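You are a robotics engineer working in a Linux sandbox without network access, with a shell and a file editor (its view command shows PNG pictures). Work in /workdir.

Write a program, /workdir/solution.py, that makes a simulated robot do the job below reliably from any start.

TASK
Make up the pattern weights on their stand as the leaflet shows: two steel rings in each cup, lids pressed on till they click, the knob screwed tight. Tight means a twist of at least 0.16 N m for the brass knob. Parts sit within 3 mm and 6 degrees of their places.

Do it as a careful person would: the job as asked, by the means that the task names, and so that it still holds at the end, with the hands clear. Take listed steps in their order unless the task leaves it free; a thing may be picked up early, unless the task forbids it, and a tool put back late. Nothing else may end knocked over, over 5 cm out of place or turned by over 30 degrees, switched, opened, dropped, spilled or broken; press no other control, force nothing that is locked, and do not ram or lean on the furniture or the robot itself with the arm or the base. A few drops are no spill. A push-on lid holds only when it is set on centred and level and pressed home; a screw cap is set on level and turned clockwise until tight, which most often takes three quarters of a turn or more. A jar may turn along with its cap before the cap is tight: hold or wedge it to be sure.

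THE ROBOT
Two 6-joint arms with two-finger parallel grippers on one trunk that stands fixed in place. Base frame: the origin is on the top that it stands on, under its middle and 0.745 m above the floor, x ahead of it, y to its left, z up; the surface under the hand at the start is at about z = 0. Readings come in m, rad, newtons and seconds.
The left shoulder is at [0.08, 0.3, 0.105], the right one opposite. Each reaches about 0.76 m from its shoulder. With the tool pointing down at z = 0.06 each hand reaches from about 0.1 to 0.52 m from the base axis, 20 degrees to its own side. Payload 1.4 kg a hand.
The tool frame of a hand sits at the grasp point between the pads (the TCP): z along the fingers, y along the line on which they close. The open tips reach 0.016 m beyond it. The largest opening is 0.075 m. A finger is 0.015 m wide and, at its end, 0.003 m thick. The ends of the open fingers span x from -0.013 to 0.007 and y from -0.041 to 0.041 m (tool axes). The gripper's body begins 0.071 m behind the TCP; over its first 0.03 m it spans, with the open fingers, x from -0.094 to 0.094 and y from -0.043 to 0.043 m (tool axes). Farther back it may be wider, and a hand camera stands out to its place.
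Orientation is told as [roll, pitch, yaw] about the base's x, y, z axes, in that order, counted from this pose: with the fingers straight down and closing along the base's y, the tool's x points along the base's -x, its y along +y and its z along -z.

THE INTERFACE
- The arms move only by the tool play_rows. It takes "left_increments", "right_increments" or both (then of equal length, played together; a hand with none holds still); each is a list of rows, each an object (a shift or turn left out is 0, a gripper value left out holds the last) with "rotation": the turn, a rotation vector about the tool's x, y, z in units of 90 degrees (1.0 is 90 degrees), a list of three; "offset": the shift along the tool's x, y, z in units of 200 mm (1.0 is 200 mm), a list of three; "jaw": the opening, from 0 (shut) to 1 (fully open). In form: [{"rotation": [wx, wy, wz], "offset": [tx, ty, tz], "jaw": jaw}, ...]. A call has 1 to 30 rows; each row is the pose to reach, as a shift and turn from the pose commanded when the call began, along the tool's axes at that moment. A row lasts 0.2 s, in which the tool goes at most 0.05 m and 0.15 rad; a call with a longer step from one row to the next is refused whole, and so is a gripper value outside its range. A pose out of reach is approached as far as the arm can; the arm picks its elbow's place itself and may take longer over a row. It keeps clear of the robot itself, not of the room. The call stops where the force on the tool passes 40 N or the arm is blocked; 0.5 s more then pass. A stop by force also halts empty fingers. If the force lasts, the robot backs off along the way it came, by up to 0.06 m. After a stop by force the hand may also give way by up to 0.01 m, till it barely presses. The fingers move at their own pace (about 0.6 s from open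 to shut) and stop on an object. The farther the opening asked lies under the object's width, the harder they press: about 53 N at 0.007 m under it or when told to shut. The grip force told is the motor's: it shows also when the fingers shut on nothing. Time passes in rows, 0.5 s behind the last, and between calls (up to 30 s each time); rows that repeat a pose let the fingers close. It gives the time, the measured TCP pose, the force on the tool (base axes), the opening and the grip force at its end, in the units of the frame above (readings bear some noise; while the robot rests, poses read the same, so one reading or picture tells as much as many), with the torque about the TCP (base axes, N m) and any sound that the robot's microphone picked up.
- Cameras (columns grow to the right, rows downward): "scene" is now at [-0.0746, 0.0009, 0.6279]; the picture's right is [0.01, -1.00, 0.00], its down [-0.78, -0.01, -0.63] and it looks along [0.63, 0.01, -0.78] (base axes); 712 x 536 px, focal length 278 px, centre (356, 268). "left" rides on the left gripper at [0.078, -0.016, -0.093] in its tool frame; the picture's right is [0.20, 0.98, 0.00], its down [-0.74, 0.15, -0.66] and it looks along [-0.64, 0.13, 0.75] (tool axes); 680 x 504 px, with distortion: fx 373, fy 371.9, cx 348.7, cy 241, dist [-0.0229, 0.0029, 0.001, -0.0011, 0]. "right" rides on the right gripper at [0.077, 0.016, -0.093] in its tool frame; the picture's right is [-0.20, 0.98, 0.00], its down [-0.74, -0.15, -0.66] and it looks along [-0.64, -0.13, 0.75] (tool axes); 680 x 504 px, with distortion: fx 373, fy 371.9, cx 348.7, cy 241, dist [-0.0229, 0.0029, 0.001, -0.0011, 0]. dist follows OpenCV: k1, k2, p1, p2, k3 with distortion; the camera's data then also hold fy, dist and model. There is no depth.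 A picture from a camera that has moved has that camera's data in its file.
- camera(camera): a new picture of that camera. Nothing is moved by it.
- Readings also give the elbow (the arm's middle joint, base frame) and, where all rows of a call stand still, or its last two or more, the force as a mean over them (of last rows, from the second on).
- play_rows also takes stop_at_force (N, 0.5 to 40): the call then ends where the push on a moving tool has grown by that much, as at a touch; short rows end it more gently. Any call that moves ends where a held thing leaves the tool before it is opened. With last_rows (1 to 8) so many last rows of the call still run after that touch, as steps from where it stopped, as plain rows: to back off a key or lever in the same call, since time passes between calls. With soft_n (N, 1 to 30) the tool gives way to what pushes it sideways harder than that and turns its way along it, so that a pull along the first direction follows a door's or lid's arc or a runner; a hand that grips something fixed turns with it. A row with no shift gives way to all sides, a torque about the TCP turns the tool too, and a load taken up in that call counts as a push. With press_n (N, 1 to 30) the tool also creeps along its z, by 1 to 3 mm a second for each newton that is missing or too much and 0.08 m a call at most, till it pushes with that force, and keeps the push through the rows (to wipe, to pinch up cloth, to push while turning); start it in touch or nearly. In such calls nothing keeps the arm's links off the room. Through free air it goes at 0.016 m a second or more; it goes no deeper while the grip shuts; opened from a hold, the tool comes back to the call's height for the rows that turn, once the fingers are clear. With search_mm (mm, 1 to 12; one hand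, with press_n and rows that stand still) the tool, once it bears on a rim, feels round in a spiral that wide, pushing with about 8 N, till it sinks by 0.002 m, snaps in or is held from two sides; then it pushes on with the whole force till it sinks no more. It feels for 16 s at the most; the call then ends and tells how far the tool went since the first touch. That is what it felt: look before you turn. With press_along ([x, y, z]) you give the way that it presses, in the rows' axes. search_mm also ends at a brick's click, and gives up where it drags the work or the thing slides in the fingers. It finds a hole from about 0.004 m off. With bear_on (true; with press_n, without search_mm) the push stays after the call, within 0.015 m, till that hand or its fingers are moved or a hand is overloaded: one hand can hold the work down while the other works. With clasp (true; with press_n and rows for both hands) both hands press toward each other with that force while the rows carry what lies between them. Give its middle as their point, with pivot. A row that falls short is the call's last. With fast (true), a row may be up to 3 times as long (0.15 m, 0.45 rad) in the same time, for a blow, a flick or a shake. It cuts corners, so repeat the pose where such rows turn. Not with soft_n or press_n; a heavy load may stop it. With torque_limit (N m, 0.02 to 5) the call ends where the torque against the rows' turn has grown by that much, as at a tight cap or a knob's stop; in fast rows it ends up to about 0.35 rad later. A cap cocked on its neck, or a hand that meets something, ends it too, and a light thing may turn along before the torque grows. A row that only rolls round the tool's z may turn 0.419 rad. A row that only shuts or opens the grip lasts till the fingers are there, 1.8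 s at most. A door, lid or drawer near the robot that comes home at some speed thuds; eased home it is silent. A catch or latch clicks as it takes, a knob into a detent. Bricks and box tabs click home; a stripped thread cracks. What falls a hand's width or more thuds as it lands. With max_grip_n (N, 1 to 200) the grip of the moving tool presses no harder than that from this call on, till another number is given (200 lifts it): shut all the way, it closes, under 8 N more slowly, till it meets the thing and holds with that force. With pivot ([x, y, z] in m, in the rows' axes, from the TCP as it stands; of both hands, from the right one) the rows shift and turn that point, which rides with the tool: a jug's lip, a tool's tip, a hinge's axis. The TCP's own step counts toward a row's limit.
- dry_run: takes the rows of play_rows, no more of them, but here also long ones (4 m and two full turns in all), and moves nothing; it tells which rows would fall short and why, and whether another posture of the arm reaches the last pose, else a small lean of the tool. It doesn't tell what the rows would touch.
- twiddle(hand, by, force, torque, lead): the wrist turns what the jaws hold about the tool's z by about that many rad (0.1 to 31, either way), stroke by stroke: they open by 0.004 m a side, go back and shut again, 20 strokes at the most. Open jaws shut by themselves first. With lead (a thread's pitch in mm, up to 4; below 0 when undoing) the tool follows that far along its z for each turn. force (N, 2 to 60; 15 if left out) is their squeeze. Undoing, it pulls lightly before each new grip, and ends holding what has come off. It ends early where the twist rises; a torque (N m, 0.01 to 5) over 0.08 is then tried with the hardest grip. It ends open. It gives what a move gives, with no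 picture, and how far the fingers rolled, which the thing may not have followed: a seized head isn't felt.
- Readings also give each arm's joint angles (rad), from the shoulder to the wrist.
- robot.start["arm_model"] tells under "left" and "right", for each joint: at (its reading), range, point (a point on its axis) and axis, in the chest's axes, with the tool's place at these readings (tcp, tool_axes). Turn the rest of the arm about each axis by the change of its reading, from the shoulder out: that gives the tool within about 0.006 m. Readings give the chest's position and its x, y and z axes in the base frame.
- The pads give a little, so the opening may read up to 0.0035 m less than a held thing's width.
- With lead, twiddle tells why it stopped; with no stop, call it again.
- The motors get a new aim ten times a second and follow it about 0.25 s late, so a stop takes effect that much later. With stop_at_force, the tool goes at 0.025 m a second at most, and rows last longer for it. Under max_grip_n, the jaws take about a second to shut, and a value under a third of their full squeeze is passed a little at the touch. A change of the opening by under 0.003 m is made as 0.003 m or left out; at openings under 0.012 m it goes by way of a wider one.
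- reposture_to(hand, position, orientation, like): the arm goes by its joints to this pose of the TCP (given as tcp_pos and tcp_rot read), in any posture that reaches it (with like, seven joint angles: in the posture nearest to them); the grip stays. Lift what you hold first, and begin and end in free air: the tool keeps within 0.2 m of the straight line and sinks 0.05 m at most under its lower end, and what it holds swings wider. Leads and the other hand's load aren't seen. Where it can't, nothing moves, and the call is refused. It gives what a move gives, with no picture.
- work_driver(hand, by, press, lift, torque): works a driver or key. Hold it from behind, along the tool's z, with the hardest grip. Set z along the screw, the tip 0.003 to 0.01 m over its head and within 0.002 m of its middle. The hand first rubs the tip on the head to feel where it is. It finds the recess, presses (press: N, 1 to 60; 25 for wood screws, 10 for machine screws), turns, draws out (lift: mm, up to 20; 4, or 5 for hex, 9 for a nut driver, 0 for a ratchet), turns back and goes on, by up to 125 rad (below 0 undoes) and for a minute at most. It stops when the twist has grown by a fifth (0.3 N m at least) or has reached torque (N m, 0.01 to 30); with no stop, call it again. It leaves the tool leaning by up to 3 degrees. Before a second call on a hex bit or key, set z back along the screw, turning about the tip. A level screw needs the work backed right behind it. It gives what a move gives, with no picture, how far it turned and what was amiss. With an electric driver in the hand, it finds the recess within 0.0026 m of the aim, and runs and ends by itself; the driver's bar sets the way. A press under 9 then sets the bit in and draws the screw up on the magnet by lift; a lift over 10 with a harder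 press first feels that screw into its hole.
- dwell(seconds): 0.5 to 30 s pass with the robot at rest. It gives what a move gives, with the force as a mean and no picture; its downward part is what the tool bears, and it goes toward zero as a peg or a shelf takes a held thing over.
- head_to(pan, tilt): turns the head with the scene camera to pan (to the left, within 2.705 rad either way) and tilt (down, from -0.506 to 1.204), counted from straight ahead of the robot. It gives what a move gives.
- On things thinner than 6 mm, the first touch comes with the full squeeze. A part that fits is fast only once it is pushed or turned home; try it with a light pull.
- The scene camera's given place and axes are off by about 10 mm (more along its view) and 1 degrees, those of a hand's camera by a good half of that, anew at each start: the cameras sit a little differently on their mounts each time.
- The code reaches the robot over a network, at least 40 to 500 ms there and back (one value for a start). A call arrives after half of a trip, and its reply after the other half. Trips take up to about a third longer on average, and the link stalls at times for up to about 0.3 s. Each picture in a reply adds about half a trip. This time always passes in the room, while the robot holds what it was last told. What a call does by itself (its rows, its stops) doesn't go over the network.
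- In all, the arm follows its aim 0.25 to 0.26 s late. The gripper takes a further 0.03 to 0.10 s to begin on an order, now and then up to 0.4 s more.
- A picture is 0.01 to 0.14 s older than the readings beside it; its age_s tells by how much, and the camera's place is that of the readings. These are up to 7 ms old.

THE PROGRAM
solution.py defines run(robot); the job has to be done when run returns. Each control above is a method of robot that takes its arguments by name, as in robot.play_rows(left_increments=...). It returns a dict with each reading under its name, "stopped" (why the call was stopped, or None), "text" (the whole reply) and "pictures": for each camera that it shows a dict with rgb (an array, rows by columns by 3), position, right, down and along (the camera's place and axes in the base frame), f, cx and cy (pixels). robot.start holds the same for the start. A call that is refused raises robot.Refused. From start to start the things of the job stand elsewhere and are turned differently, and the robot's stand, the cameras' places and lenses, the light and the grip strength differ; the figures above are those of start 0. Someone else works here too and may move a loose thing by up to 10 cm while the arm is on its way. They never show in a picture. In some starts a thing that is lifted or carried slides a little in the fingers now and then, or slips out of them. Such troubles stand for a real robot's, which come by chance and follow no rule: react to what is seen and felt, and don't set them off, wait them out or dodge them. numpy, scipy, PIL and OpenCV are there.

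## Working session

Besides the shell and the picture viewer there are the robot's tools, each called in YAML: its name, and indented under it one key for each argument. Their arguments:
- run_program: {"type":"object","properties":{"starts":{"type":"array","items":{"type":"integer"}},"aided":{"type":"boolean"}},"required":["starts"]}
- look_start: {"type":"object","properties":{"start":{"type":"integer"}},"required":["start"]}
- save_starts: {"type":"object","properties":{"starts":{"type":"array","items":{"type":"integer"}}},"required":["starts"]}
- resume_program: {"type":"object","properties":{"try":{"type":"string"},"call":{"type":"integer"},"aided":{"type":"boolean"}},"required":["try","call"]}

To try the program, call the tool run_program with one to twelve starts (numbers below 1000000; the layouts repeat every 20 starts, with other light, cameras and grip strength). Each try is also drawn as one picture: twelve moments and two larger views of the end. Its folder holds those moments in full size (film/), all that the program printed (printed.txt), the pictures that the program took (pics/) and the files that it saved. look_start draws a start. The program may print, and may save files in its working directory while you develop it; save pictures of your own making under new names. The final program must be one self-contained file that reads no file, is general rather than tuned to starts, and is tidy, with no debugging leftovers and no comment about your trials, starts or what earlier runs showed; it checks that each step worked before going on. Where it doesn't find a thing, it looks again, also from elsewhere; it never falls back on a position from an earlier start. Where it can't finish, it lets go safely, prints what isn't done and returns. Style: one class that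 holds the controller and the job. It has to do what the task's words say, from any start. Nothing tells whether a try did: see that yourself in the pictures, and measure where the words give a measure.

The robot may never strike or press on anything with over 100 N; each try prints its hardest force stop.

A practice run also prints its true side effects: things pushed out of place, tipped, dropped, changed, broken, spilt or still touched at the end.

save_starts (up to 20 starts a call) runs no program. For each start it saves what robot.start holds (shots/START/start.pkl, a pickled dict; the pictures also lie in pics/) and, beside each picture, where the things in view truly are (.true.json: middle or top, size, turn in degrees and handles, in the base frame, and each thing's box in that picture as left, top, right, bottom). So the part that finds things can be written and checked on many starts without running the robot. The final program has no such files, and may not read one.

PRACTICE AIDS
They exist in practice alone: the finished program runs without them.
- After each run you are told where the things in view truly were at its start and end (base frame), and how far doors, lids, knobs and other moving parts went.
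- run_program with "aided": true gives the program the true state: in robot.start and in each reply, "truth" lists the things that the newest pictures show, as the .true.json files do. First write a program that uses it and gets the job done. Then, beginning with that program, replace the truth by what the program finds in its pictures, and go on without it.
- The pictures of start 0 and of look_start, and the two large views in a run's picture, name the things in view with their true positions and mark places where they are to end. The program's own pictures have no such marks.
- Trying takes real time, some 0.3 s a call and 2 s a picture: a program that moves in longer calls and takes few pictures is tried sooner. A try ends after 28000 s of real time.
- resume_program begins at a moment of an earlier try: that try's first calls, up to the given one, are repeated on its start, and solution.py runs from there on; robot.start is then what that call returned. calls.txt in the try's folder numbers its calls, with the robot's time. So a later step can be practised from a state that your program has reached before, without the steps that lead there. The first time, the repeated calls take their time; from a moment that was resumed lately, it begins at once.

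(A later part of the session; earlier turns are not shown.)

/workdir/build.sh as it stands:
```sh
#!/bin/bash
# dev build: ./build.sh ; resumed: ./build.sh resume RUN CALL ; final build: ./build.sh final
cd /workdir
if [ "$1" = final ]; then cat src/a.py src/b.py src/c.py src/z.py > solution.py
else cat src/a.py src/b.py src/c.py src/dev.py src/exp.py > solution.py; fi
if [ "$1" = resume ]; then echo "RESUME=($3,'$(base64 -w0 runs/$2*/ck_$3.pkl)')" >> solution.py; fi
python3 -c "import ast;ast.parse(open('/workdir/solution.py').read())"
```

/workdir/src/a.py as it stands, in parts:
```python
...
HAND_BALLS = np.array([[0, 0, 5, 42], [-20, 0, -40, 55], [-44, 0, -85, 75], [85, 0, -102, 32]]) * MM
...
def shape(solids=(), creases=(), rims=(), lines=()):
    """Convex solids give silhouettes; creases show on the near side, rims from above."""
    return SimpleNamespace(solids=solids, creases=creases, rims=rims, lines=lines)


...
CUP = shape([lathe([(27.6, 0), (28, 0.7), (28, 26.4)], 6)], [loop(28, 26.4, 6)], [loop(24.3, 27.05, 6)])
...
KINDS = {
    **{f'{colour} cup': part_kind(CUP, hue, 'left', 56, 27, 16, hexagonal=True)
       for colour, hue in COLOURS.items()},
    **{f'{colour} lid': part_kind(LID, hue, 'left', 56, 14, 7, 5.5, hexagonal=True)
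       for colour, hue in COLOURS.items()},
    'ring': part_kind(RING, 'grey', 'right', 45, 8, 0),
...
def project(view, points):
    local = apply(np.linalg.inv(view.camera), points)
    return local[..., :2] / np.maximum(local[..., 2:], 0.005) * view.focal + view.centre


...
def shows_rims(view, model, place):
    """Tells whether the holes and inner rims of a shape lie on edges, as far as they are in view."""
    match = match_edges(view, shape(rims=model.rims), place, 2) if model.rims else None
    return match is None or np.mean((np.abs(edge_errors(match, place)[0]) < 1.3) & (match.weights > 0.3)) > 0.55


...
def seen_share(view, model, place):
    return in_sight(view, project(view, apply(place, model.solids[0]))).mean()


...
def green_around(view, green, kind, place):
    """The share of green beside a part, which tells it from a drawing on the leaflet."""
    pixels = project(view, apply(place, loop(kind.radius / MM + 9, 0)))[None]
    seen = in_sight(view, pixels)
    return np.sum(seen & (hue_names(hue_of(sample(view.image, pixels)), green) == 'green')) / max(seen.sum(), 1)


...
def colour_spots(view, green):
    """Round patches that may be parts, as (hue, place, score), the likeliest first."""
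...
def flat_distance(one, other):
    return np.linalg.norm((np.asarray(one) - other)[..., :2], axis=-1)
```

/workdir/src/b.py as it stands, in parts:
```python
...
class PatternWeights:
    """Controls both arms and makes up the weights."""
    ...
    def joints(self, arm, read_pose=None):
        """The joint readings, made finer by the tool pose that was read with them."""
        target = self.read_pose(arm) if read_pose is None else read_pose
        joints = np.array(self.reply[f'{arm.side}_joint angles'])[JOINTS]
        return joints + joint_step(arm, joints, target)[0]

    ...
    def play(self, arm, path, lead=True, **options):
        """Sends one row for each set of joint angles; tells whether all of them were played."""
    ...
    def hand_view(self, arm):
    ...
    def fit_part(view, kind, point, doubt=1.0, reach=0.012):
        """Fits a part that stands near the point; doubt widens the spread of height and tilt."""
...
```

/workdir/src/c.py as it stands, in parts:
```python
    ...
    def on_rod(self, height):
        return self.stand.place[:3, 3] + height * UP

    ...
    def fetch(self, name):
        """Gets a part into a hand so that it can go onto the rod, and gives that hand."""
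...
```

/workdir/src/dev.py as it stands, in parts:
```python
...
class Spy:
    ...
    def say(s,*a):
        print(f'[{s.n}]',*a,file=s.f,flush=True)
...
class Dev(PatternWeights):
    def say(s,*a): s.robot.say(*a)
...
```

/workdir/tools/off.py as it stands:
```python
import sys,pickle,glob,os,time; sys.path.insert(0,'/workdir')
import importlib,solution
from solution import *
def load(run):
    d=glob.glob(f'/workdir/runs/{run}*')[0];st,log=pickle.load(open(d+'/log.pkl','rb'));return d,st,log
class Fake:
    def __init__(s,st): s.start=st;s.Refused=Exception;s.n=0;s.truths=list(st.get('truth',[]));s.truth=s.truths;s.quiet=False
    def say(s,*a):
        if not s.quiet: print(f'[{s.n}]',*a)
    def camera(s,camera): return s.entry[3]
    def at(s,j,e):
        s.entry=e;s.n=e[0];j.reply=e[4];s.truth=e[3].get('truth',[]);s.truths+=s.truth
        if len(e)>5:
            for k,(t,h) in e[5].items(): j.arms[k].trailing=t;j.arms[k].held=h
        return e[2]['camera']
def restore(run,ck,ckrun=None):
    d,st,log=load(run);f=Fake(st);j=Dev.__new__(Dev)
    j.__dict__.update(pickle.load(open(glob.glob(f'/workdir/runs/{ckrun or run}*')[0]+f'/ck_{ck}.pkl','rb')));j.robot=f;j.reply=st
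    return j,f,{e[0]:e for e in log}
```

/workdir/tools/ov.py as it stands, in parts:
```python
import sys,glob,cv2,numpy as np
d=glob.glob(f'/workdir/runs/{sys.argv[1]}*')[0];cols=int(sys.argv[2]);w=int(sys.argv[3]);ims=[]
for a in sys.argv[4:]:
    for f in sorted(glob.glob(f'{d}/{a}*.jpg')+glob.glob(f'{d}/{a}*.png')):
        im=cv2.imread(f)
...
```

View /workdir/my/t.png

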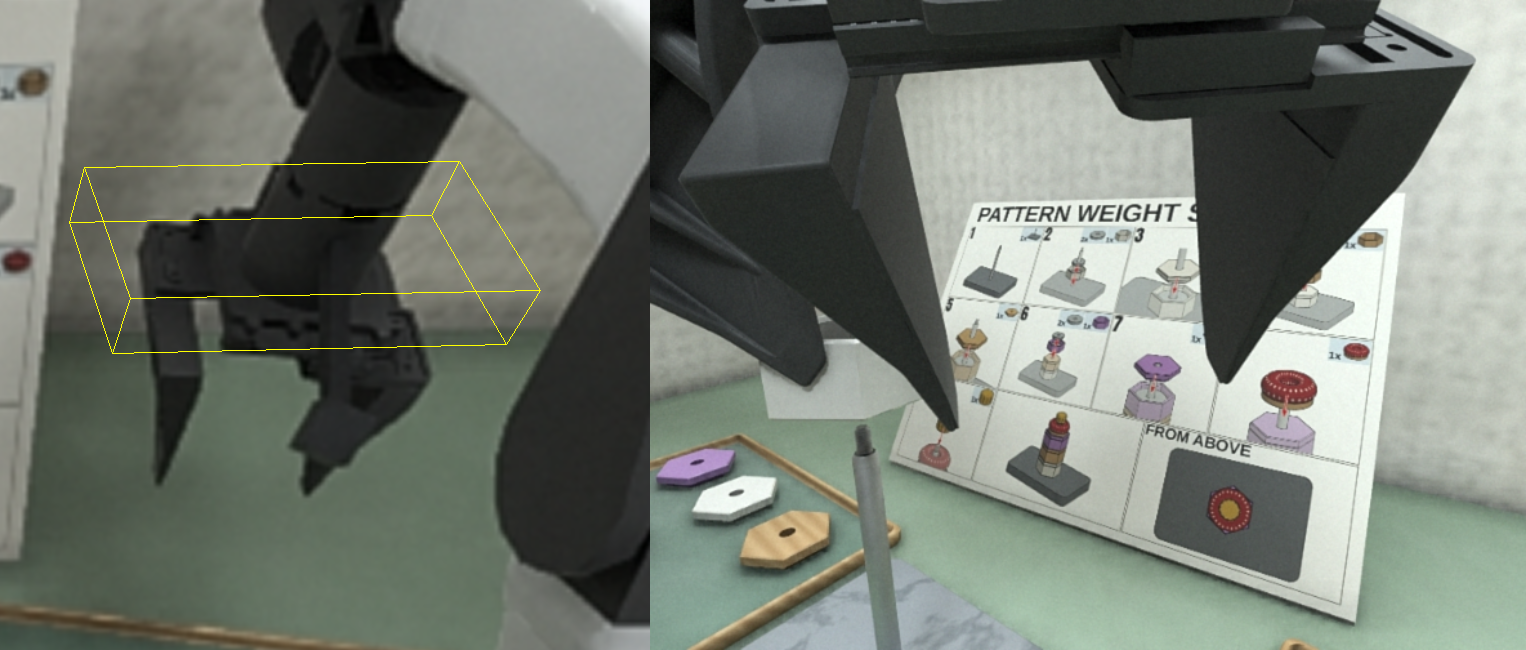

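```bash
cd /workdir; cat > tools/crop.py <<'E'
import sys,glob,cv2,numpy as np
d=glob.glob(f'/workdir/runs/{sys.argv[1]}*')[0];cols=int(sys.argv[2]);W=int(sys.argv[3]);H=W*3//4;ims=[]
for a in sys.argv[4:]:
  for f in sorted(glob.glob(f'{d}/{a}*.jpg')):
    im=cv2.imread(f);h,w=im.shape[:2];i=im.astype(int)
    ys,xs=np.nonzero(i[...,1]-np.maximum(i[...,0],i[...,2])>55)
    cx,cy=(int(np.median(xs)),int(np.median(ys))) if len(xs) else (w//2,h//2)
    y0,x0=np.clip(cy-H//2,0,h-H),np.clip(cx-W//2,0,w-W);c=im[y0:y0+H,x0:x0+W].copy()
    cv2.putText(c,f.split('/')[-1][:-4],(5,15),0,.5,(0,255,255),1);ims.append(c)
while len(ims)%cols: ims.append(ims[0]*0)
cv2.imwrite('/workdir/my/t.png',np.vstack([np.hstack(ims[i:i+cols]) for i in range(0,len(ims),cols)]))
E
python3 tools/crop.py 037_start2 3 480 o078 o082 o086 o113 o134 o140
```

```text
(no output)
```

View /workdir/my/t.png

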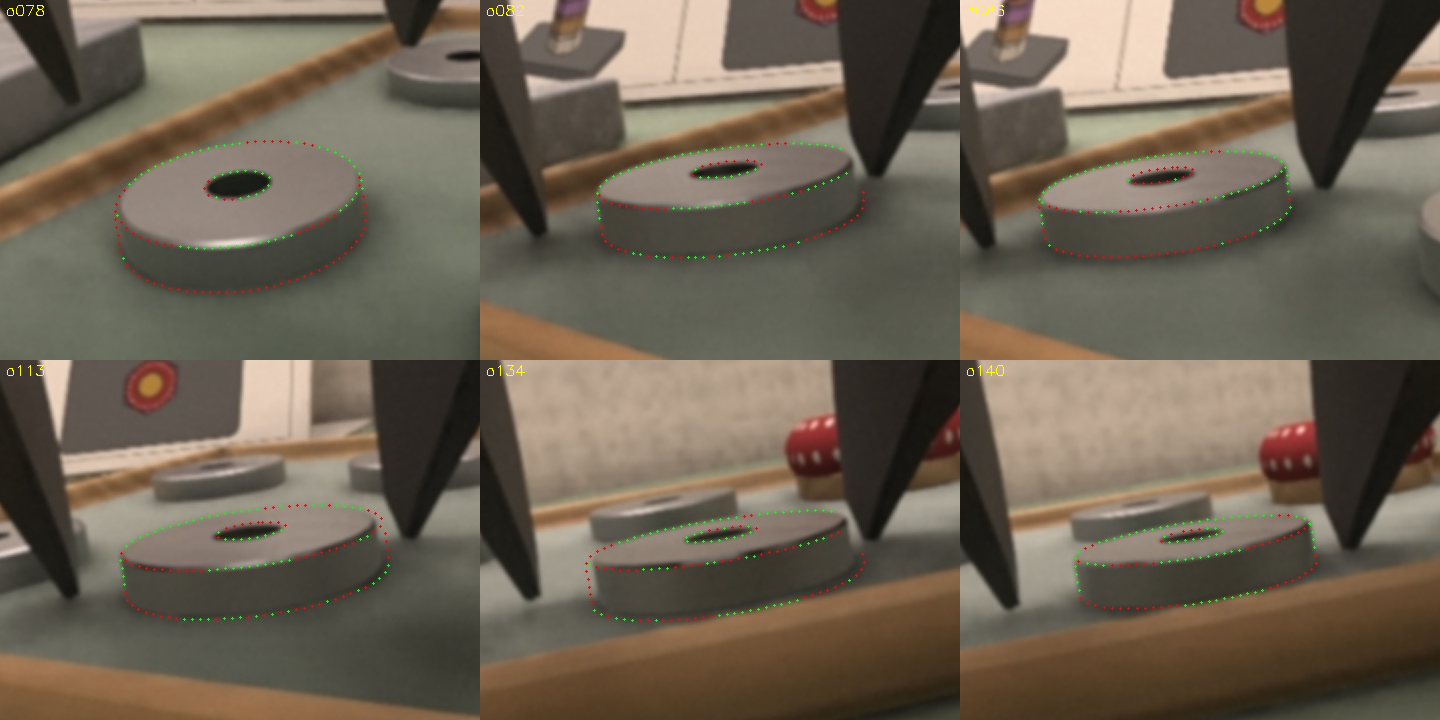

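```bash
cd /workdir; ls runs/037_start2/pics | tail -5; python3 - <<'E'
import sys; sys.path.insert(0,'tools')
from off import *
ims=[]
for run,ck,ns in (('037_start2',73,(165,167,169)),('037_start13',82,(113,149,207))):
    j,f,log=restore(run,ck)
    for n in ns:
        side=f.at(j,log[n]);a=j.arms[side];v=j.hand_view(a);c=project(v,j.on_rod(.045)).astype(int)
        d=v.camera[:3,3]-j.on_rod(.04);print(n,np.degrees(np.arctan2(d[2],np.hypot(*d[:2]))),np.linalg.norm(d))
        im=np.pad(v.image,((100,100),(100,100),(0,0)))[c[1]+100-70:c[1]+100+70,c[0]+100-80:c[0]+100+80]
        ims.append(cv2.resize(im[::-1,::-1,::-1].astype(np.uint8),None,fx=2.5,fy=2.5,interpolation=cv2.INTER_CUBIC))
cv2.imwrite('my/t.png',np.vstack([np.hstack(ims[:3]),np.hstack(ims[3:])]))
E
```

```text
202_right.png
204_right.json
204_right.png
207_right.json
207_right.png
165 39.96351384691116 0.2741296749277026
167 40.1293839538673 0.2749770288185367
169 39.48475713281021 0.2731218110587455
113 41.54547091715883 0.2669737268214359
149 42.89466251018081 0.27235686345791343
207 53.60307044712133 0.30022197446967813
```

View /workdir/my/t.png

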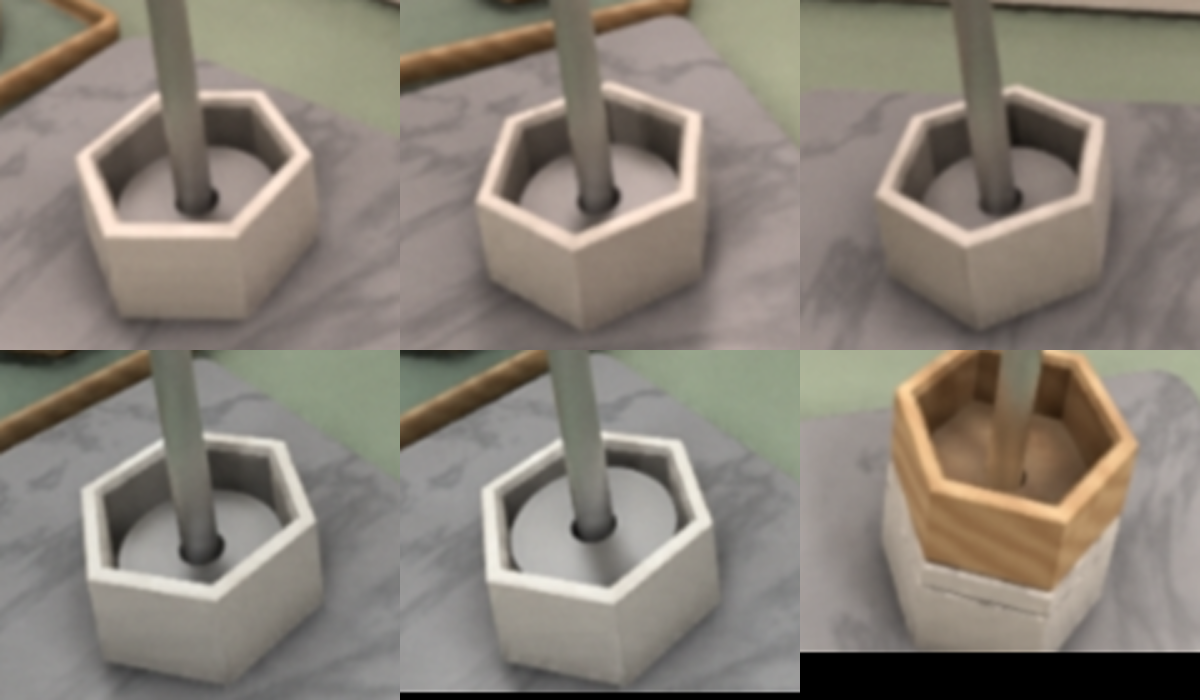

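```bash
cd /workdir; python3 - <<'E'
p='src/dev.py';s=open(p).read()
s+='''def _play(s,arm,path,*a,**k):
    try: r=PatternWeights.play(s,arm,path,*a,**k)
    except s.robot.Refused:
        s.say('REFUSED',arm.side,'joints',s.joints(arm)*100,'path',path[0]*100,path[-1]*100,'\\n'+''.join(traceback.format_stack()[-5:-1]));raise
    off=s.joints(arm)-path[-1];f=max(np.linalg.norm(s.reply[h+'_force']) for h in s.arms)
    if np.abs(off).max()>.06 or VERBOSE: s.say('  ~play',arm.side,len(path),'from',path[0]*100,'to',path[-1]*100,'off',off*100)
    if f>9: s.say('  ~force',arm.side,s.reply['left_force'],s.reply['right_force'],traceback.extract_stack()[-2].name,traceback.extract_stack()[-3].name)
    return r
Dev.play=_play
VERBOSE=False
'''
open(p,'w').write(s)
E
cat > src/exp.py <<'E'
VERBOSE=True
def experiment(j):
    j.fetch('ring')
E
./build.sh resume 037_start13 207
```

```text
(no output)
```

resume_program:
  try: "037_start13"
  call: 207
  aided: true

```text
start 13: the program ran to its end; ended at 564 s after 2 calls; force stops 0; side effects: none; picture: runs/038_start13/film.png
truly, at the start (base frame, m): weight stand middle [0.341, 0.146, 0.083], turned -94.0 degrees; weight cup middle [0.302, 0.33, 0.018], turned -93.0 degrees; steel ring middle [0.32, -0.053, 0.009], turned -101.0 degrees; steel ring middle [0.414, -0.071, 0.009], turned -101.0 degrees; steel ring middle [0.307, -0.124, 0.009], turned -101.0 degrees; steel ring middle [0.4, -0.142, 0.009], turned -101.0 degrees; weight cup middle [0.307, 0.422, 0.018], turned -93.0 degrees; steel ring middle [0.293, -0.195, 0.009], turned -101.0 degrees; steel ring middle [0.387, -0.212, 0.009], turned -101.0 degrees; ring pincushion middle [0.374, -0.28, 0.018], turned -101.0 degrees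; weight lid middle [0.407, 0.417, 0.012], turned -93.0 degrees; weight lid middle [0.402, 0.325, 0.012], turned -93.0 degrees; weight lid middle [0.411, 0.509, 0.012], turned -93.0 degrees; brass knob middle [0.281, -0.262, 0.015], turned -101.0 degrees; cup tray middle [0.357, 0.419, 0.007], turned -93.0 degrees; ring tray middle [0.35, -0.166, 0.007], turned -101.0 degrees
truly, at the end (base frame, m): weight stand middle [0.341, 0.146, 0.083], turned -94.0 degrees; weight cup middle [0.341, 0.146, 0.037], turned -150.0 degrees; steel ring middle [0.321, -0.053, 0.009], turned -101.0 degrees; steel ring middle [0.414, -0.071, 0.009], turned -101.0 degrees; weight cup middle [0.342, 0.145, 0.073], turned -151.0 degrees; steel ring middle [0.401, -0.141, 0.009], turned -101.0 degrees; weight cup middle [0.307, 0.422, 0.018], turned -93.0 degrees; steel ring middle [0.387, -0.212, 0.009], turned -101.0 degrees; ring pincushion middle [0.374, -0.28, 0.018], turned -101.0 degrees; weight lid middle [0.341, 0.146, 0.053], turned -150.0 degrees; weight lid middle [0.402, 0.325, 0.012], turned -93.0 degrees; weight lid middle [0.411, 0.509, 0.012], turned -93.0 degrees; brass knob middle [0.281, -0.262, 0.015], turned -101.0 degrees; ring tray middle [0.35, -0.165, 0.007], turned -101.0 degrees; pattern weight set leaflet middle [0.607, 0.143, 0.133], turned -90.0 degrees; cup tray middle [0.357, 0.419, 0.007], turned -93.0 degrees
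~~~~~~~~~~~~~~^^^^^^^^^^^^^^^^^^^
  File "solution.py", line 625, in play
    self.reply = self.listen(self.robot.play_rows(**{f'{arm.side}_increments': rows}, **options))
                             ~~~~~~~~~~~~~~~~~~~~^^^^^^^^^^^^^^^^^^^^^^^^^^^^^^^^^^^^^^^^^^^^^^^
  File "solution.py", line 1642, in call
    r=getattr(s.robot,k)(**kw);s.n+=1
           ~~~~~~~~~~~~^^
Refused: row 1 steps farther than a row can; nothing moved
```

```bash
cd /workdir; cat runs/038*/log.txt | cut -c1-250 | head -40
```

```text
[207]    fetch ring right [318.9 -54.    5. ] 0.7 44
[208]   ~play left 8 from [ 45.8 -22.2 164.4 129.6 151.9  -4.3] to [ 90. -27. 168. 113. 157.   0.] off [-5.1  0.1  2.8  4.2 14.7  3.7]
[208]   ~force left [9.3, 8.7, -0.5] [-6.6, -9.8, 2.1] swing park
[208] REFUSED left joints [ 84.9 -26.9 170.8 117.2 171.7   3.7] path [ 90. -27. 168. 113. 157.   0.] [ 90. -27. 168. 113. 157.   0.] 
  File "solution.py", line 1201, in fetch
    self.park(self.other(arm), 0.9)
  File "solution.py", line 734, in park
    self.swing(arm, goal)
  File "solution.py", line 718, in swing
    return self.play(arm, paths[int(np.argmax(scores))]) and self.catch_up(arm)
  File "solution.py", line 725, in catch_up
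    return self.play(arm, [arm.aim] * 3)

[208] Traceback (most recent call last):
  File "solution.py", line 1690, in run
    try: experiment(j)
         ~~~~~~~~~~^^^
  File "solution.py", line 1735, in experiment
    j.fetch('ring')
    ~~~~~~~^^^^^^^^
  File "solution.py", line 1201, in fetch
    self.park(self.other(arm), 0.9)
    ~~~~~~~~~^^^^^^^^^^^^^^^^^^^^^^
  File "solution.py", line 734, in park
    self.swing(arm, goal)
    ~~~~~~~~~~^^^^^^^^^^^
  File "solution.py", line 718, in swing
    return self.play(arm, paths[int(np.argmax(scores))]) and self.catch_up(arm)
                                                             ~~~~~~~~~~~~~^^^^^
  File "solution.py", line 725, in catch_up
    return self.play(arm, [arm.aim] * 3)
           ~~~~~~~~~^^^^^^^^^^^^^^^^^^^^
  File "solution.py", line 1724, in _play
    try: r=PatternWeights.play(s,arm,path,*a,**k)
           ~~~~~~~~~~~~~~~~~~~^^^^^^^^^^^^^^^^^^^
  File "solution.py", line 625, in play
    self.reply = self.listen(self.robot.play_rows(**{f'{arm.side}_increments': rows}, **options))
                             ~~~~~~~~~~~~~~~~~~~~^^^^^^^^^^^^^^^^^^^^^^^^^^^^^^^^^^^^^^^^^^^^^^^
  File "solution.py", line 1642, in call
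    r=getattr(s.robot,k)(**kw);s.n+=1
```

```bash
cd /workdir
cat > my/q.py <<'E'
import sys; sys.path.insert(0,'tools')
from off import *
ims=[]
for run,ck,p in (('037_start6',43,(.199,.166)),('037_start13',42,(.301,.331))):
    j,f,log=restore(run,ck);p=np.r_[p,.005]
    for n in [n for n in log if log[n][2]['camera']=='left'][:4]:
        f.at(j,log[n]);a=j.arms['left'];v=j.hand_view(a);fit=j.fit_part(v,KINDS['white cup'],p,2)
        print(run,n,project(v,p),[(h,q[:2]*1e3,round(float(s),2)) for h,q,s in colour_spots(v,j.greens['left']) if flat_distance(q,p)<.03],'q %.2f'%fit.quality,fit.count,shows_rims(v,CUP,fit.place),'seen %.2f green %.2f'%(seen_share(v,CUP,fit.place),green_around(v,j.greens['left'],KINDS['white cup'],fit.place)))
        ims.append(cv2.resize(v.image[::-1,::-1,::-1].astype(np.uint8),(340,252),interpolation=cv2.INTER_AREA))
cv2.imwrite('my/t.png',np.vstack([np.hstack(ims[:4]),np.hstack(ims[4:])]))
E
python3 my/q.py
```

```text
037_start6 10 [57.5 14.4] [('grey', array([206., 166.]), 0.86)] q 0.97 128 True seen 0.44 green 0.80
037_start6 12 [ 233.  -121.9] [] q 0.00 0 True seen 0.00 green 0.00
037_start6 15 [167.8 155.5] [('grey', array([194., 182.]), 0.54), ('grey', array([190., 138.]), 0.52)] q 0.94 111 True seen 0.67 green 0.45
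037_start6 17 [212.5 -96.4] [('grey', array([224., 180.]), 0.34)] q 1.00 56 True seen 0.11 green 0.44
037_start13 8 [198.7 -15.4] [('grey', array([312., 334.]), 0.9)] q 0.95 101 True seen 0.33 green 0.81
037_start13 11 [295.  -55.4] [('grey', array([312., 348.]), 0.83)] q 1.00 97 True seen 0.28 green 0.38
037_start13 13 [144.2  33.1] [('grey', array([318., 318.]), 0.51)] q 0.97 215 True seen 0.72 green 0.47
037_start13 15 [314.4  -4.5] [('grey', array([324., 350.]), 0.54)] q 1.00 188 True seen 0.61 green 0.26
```

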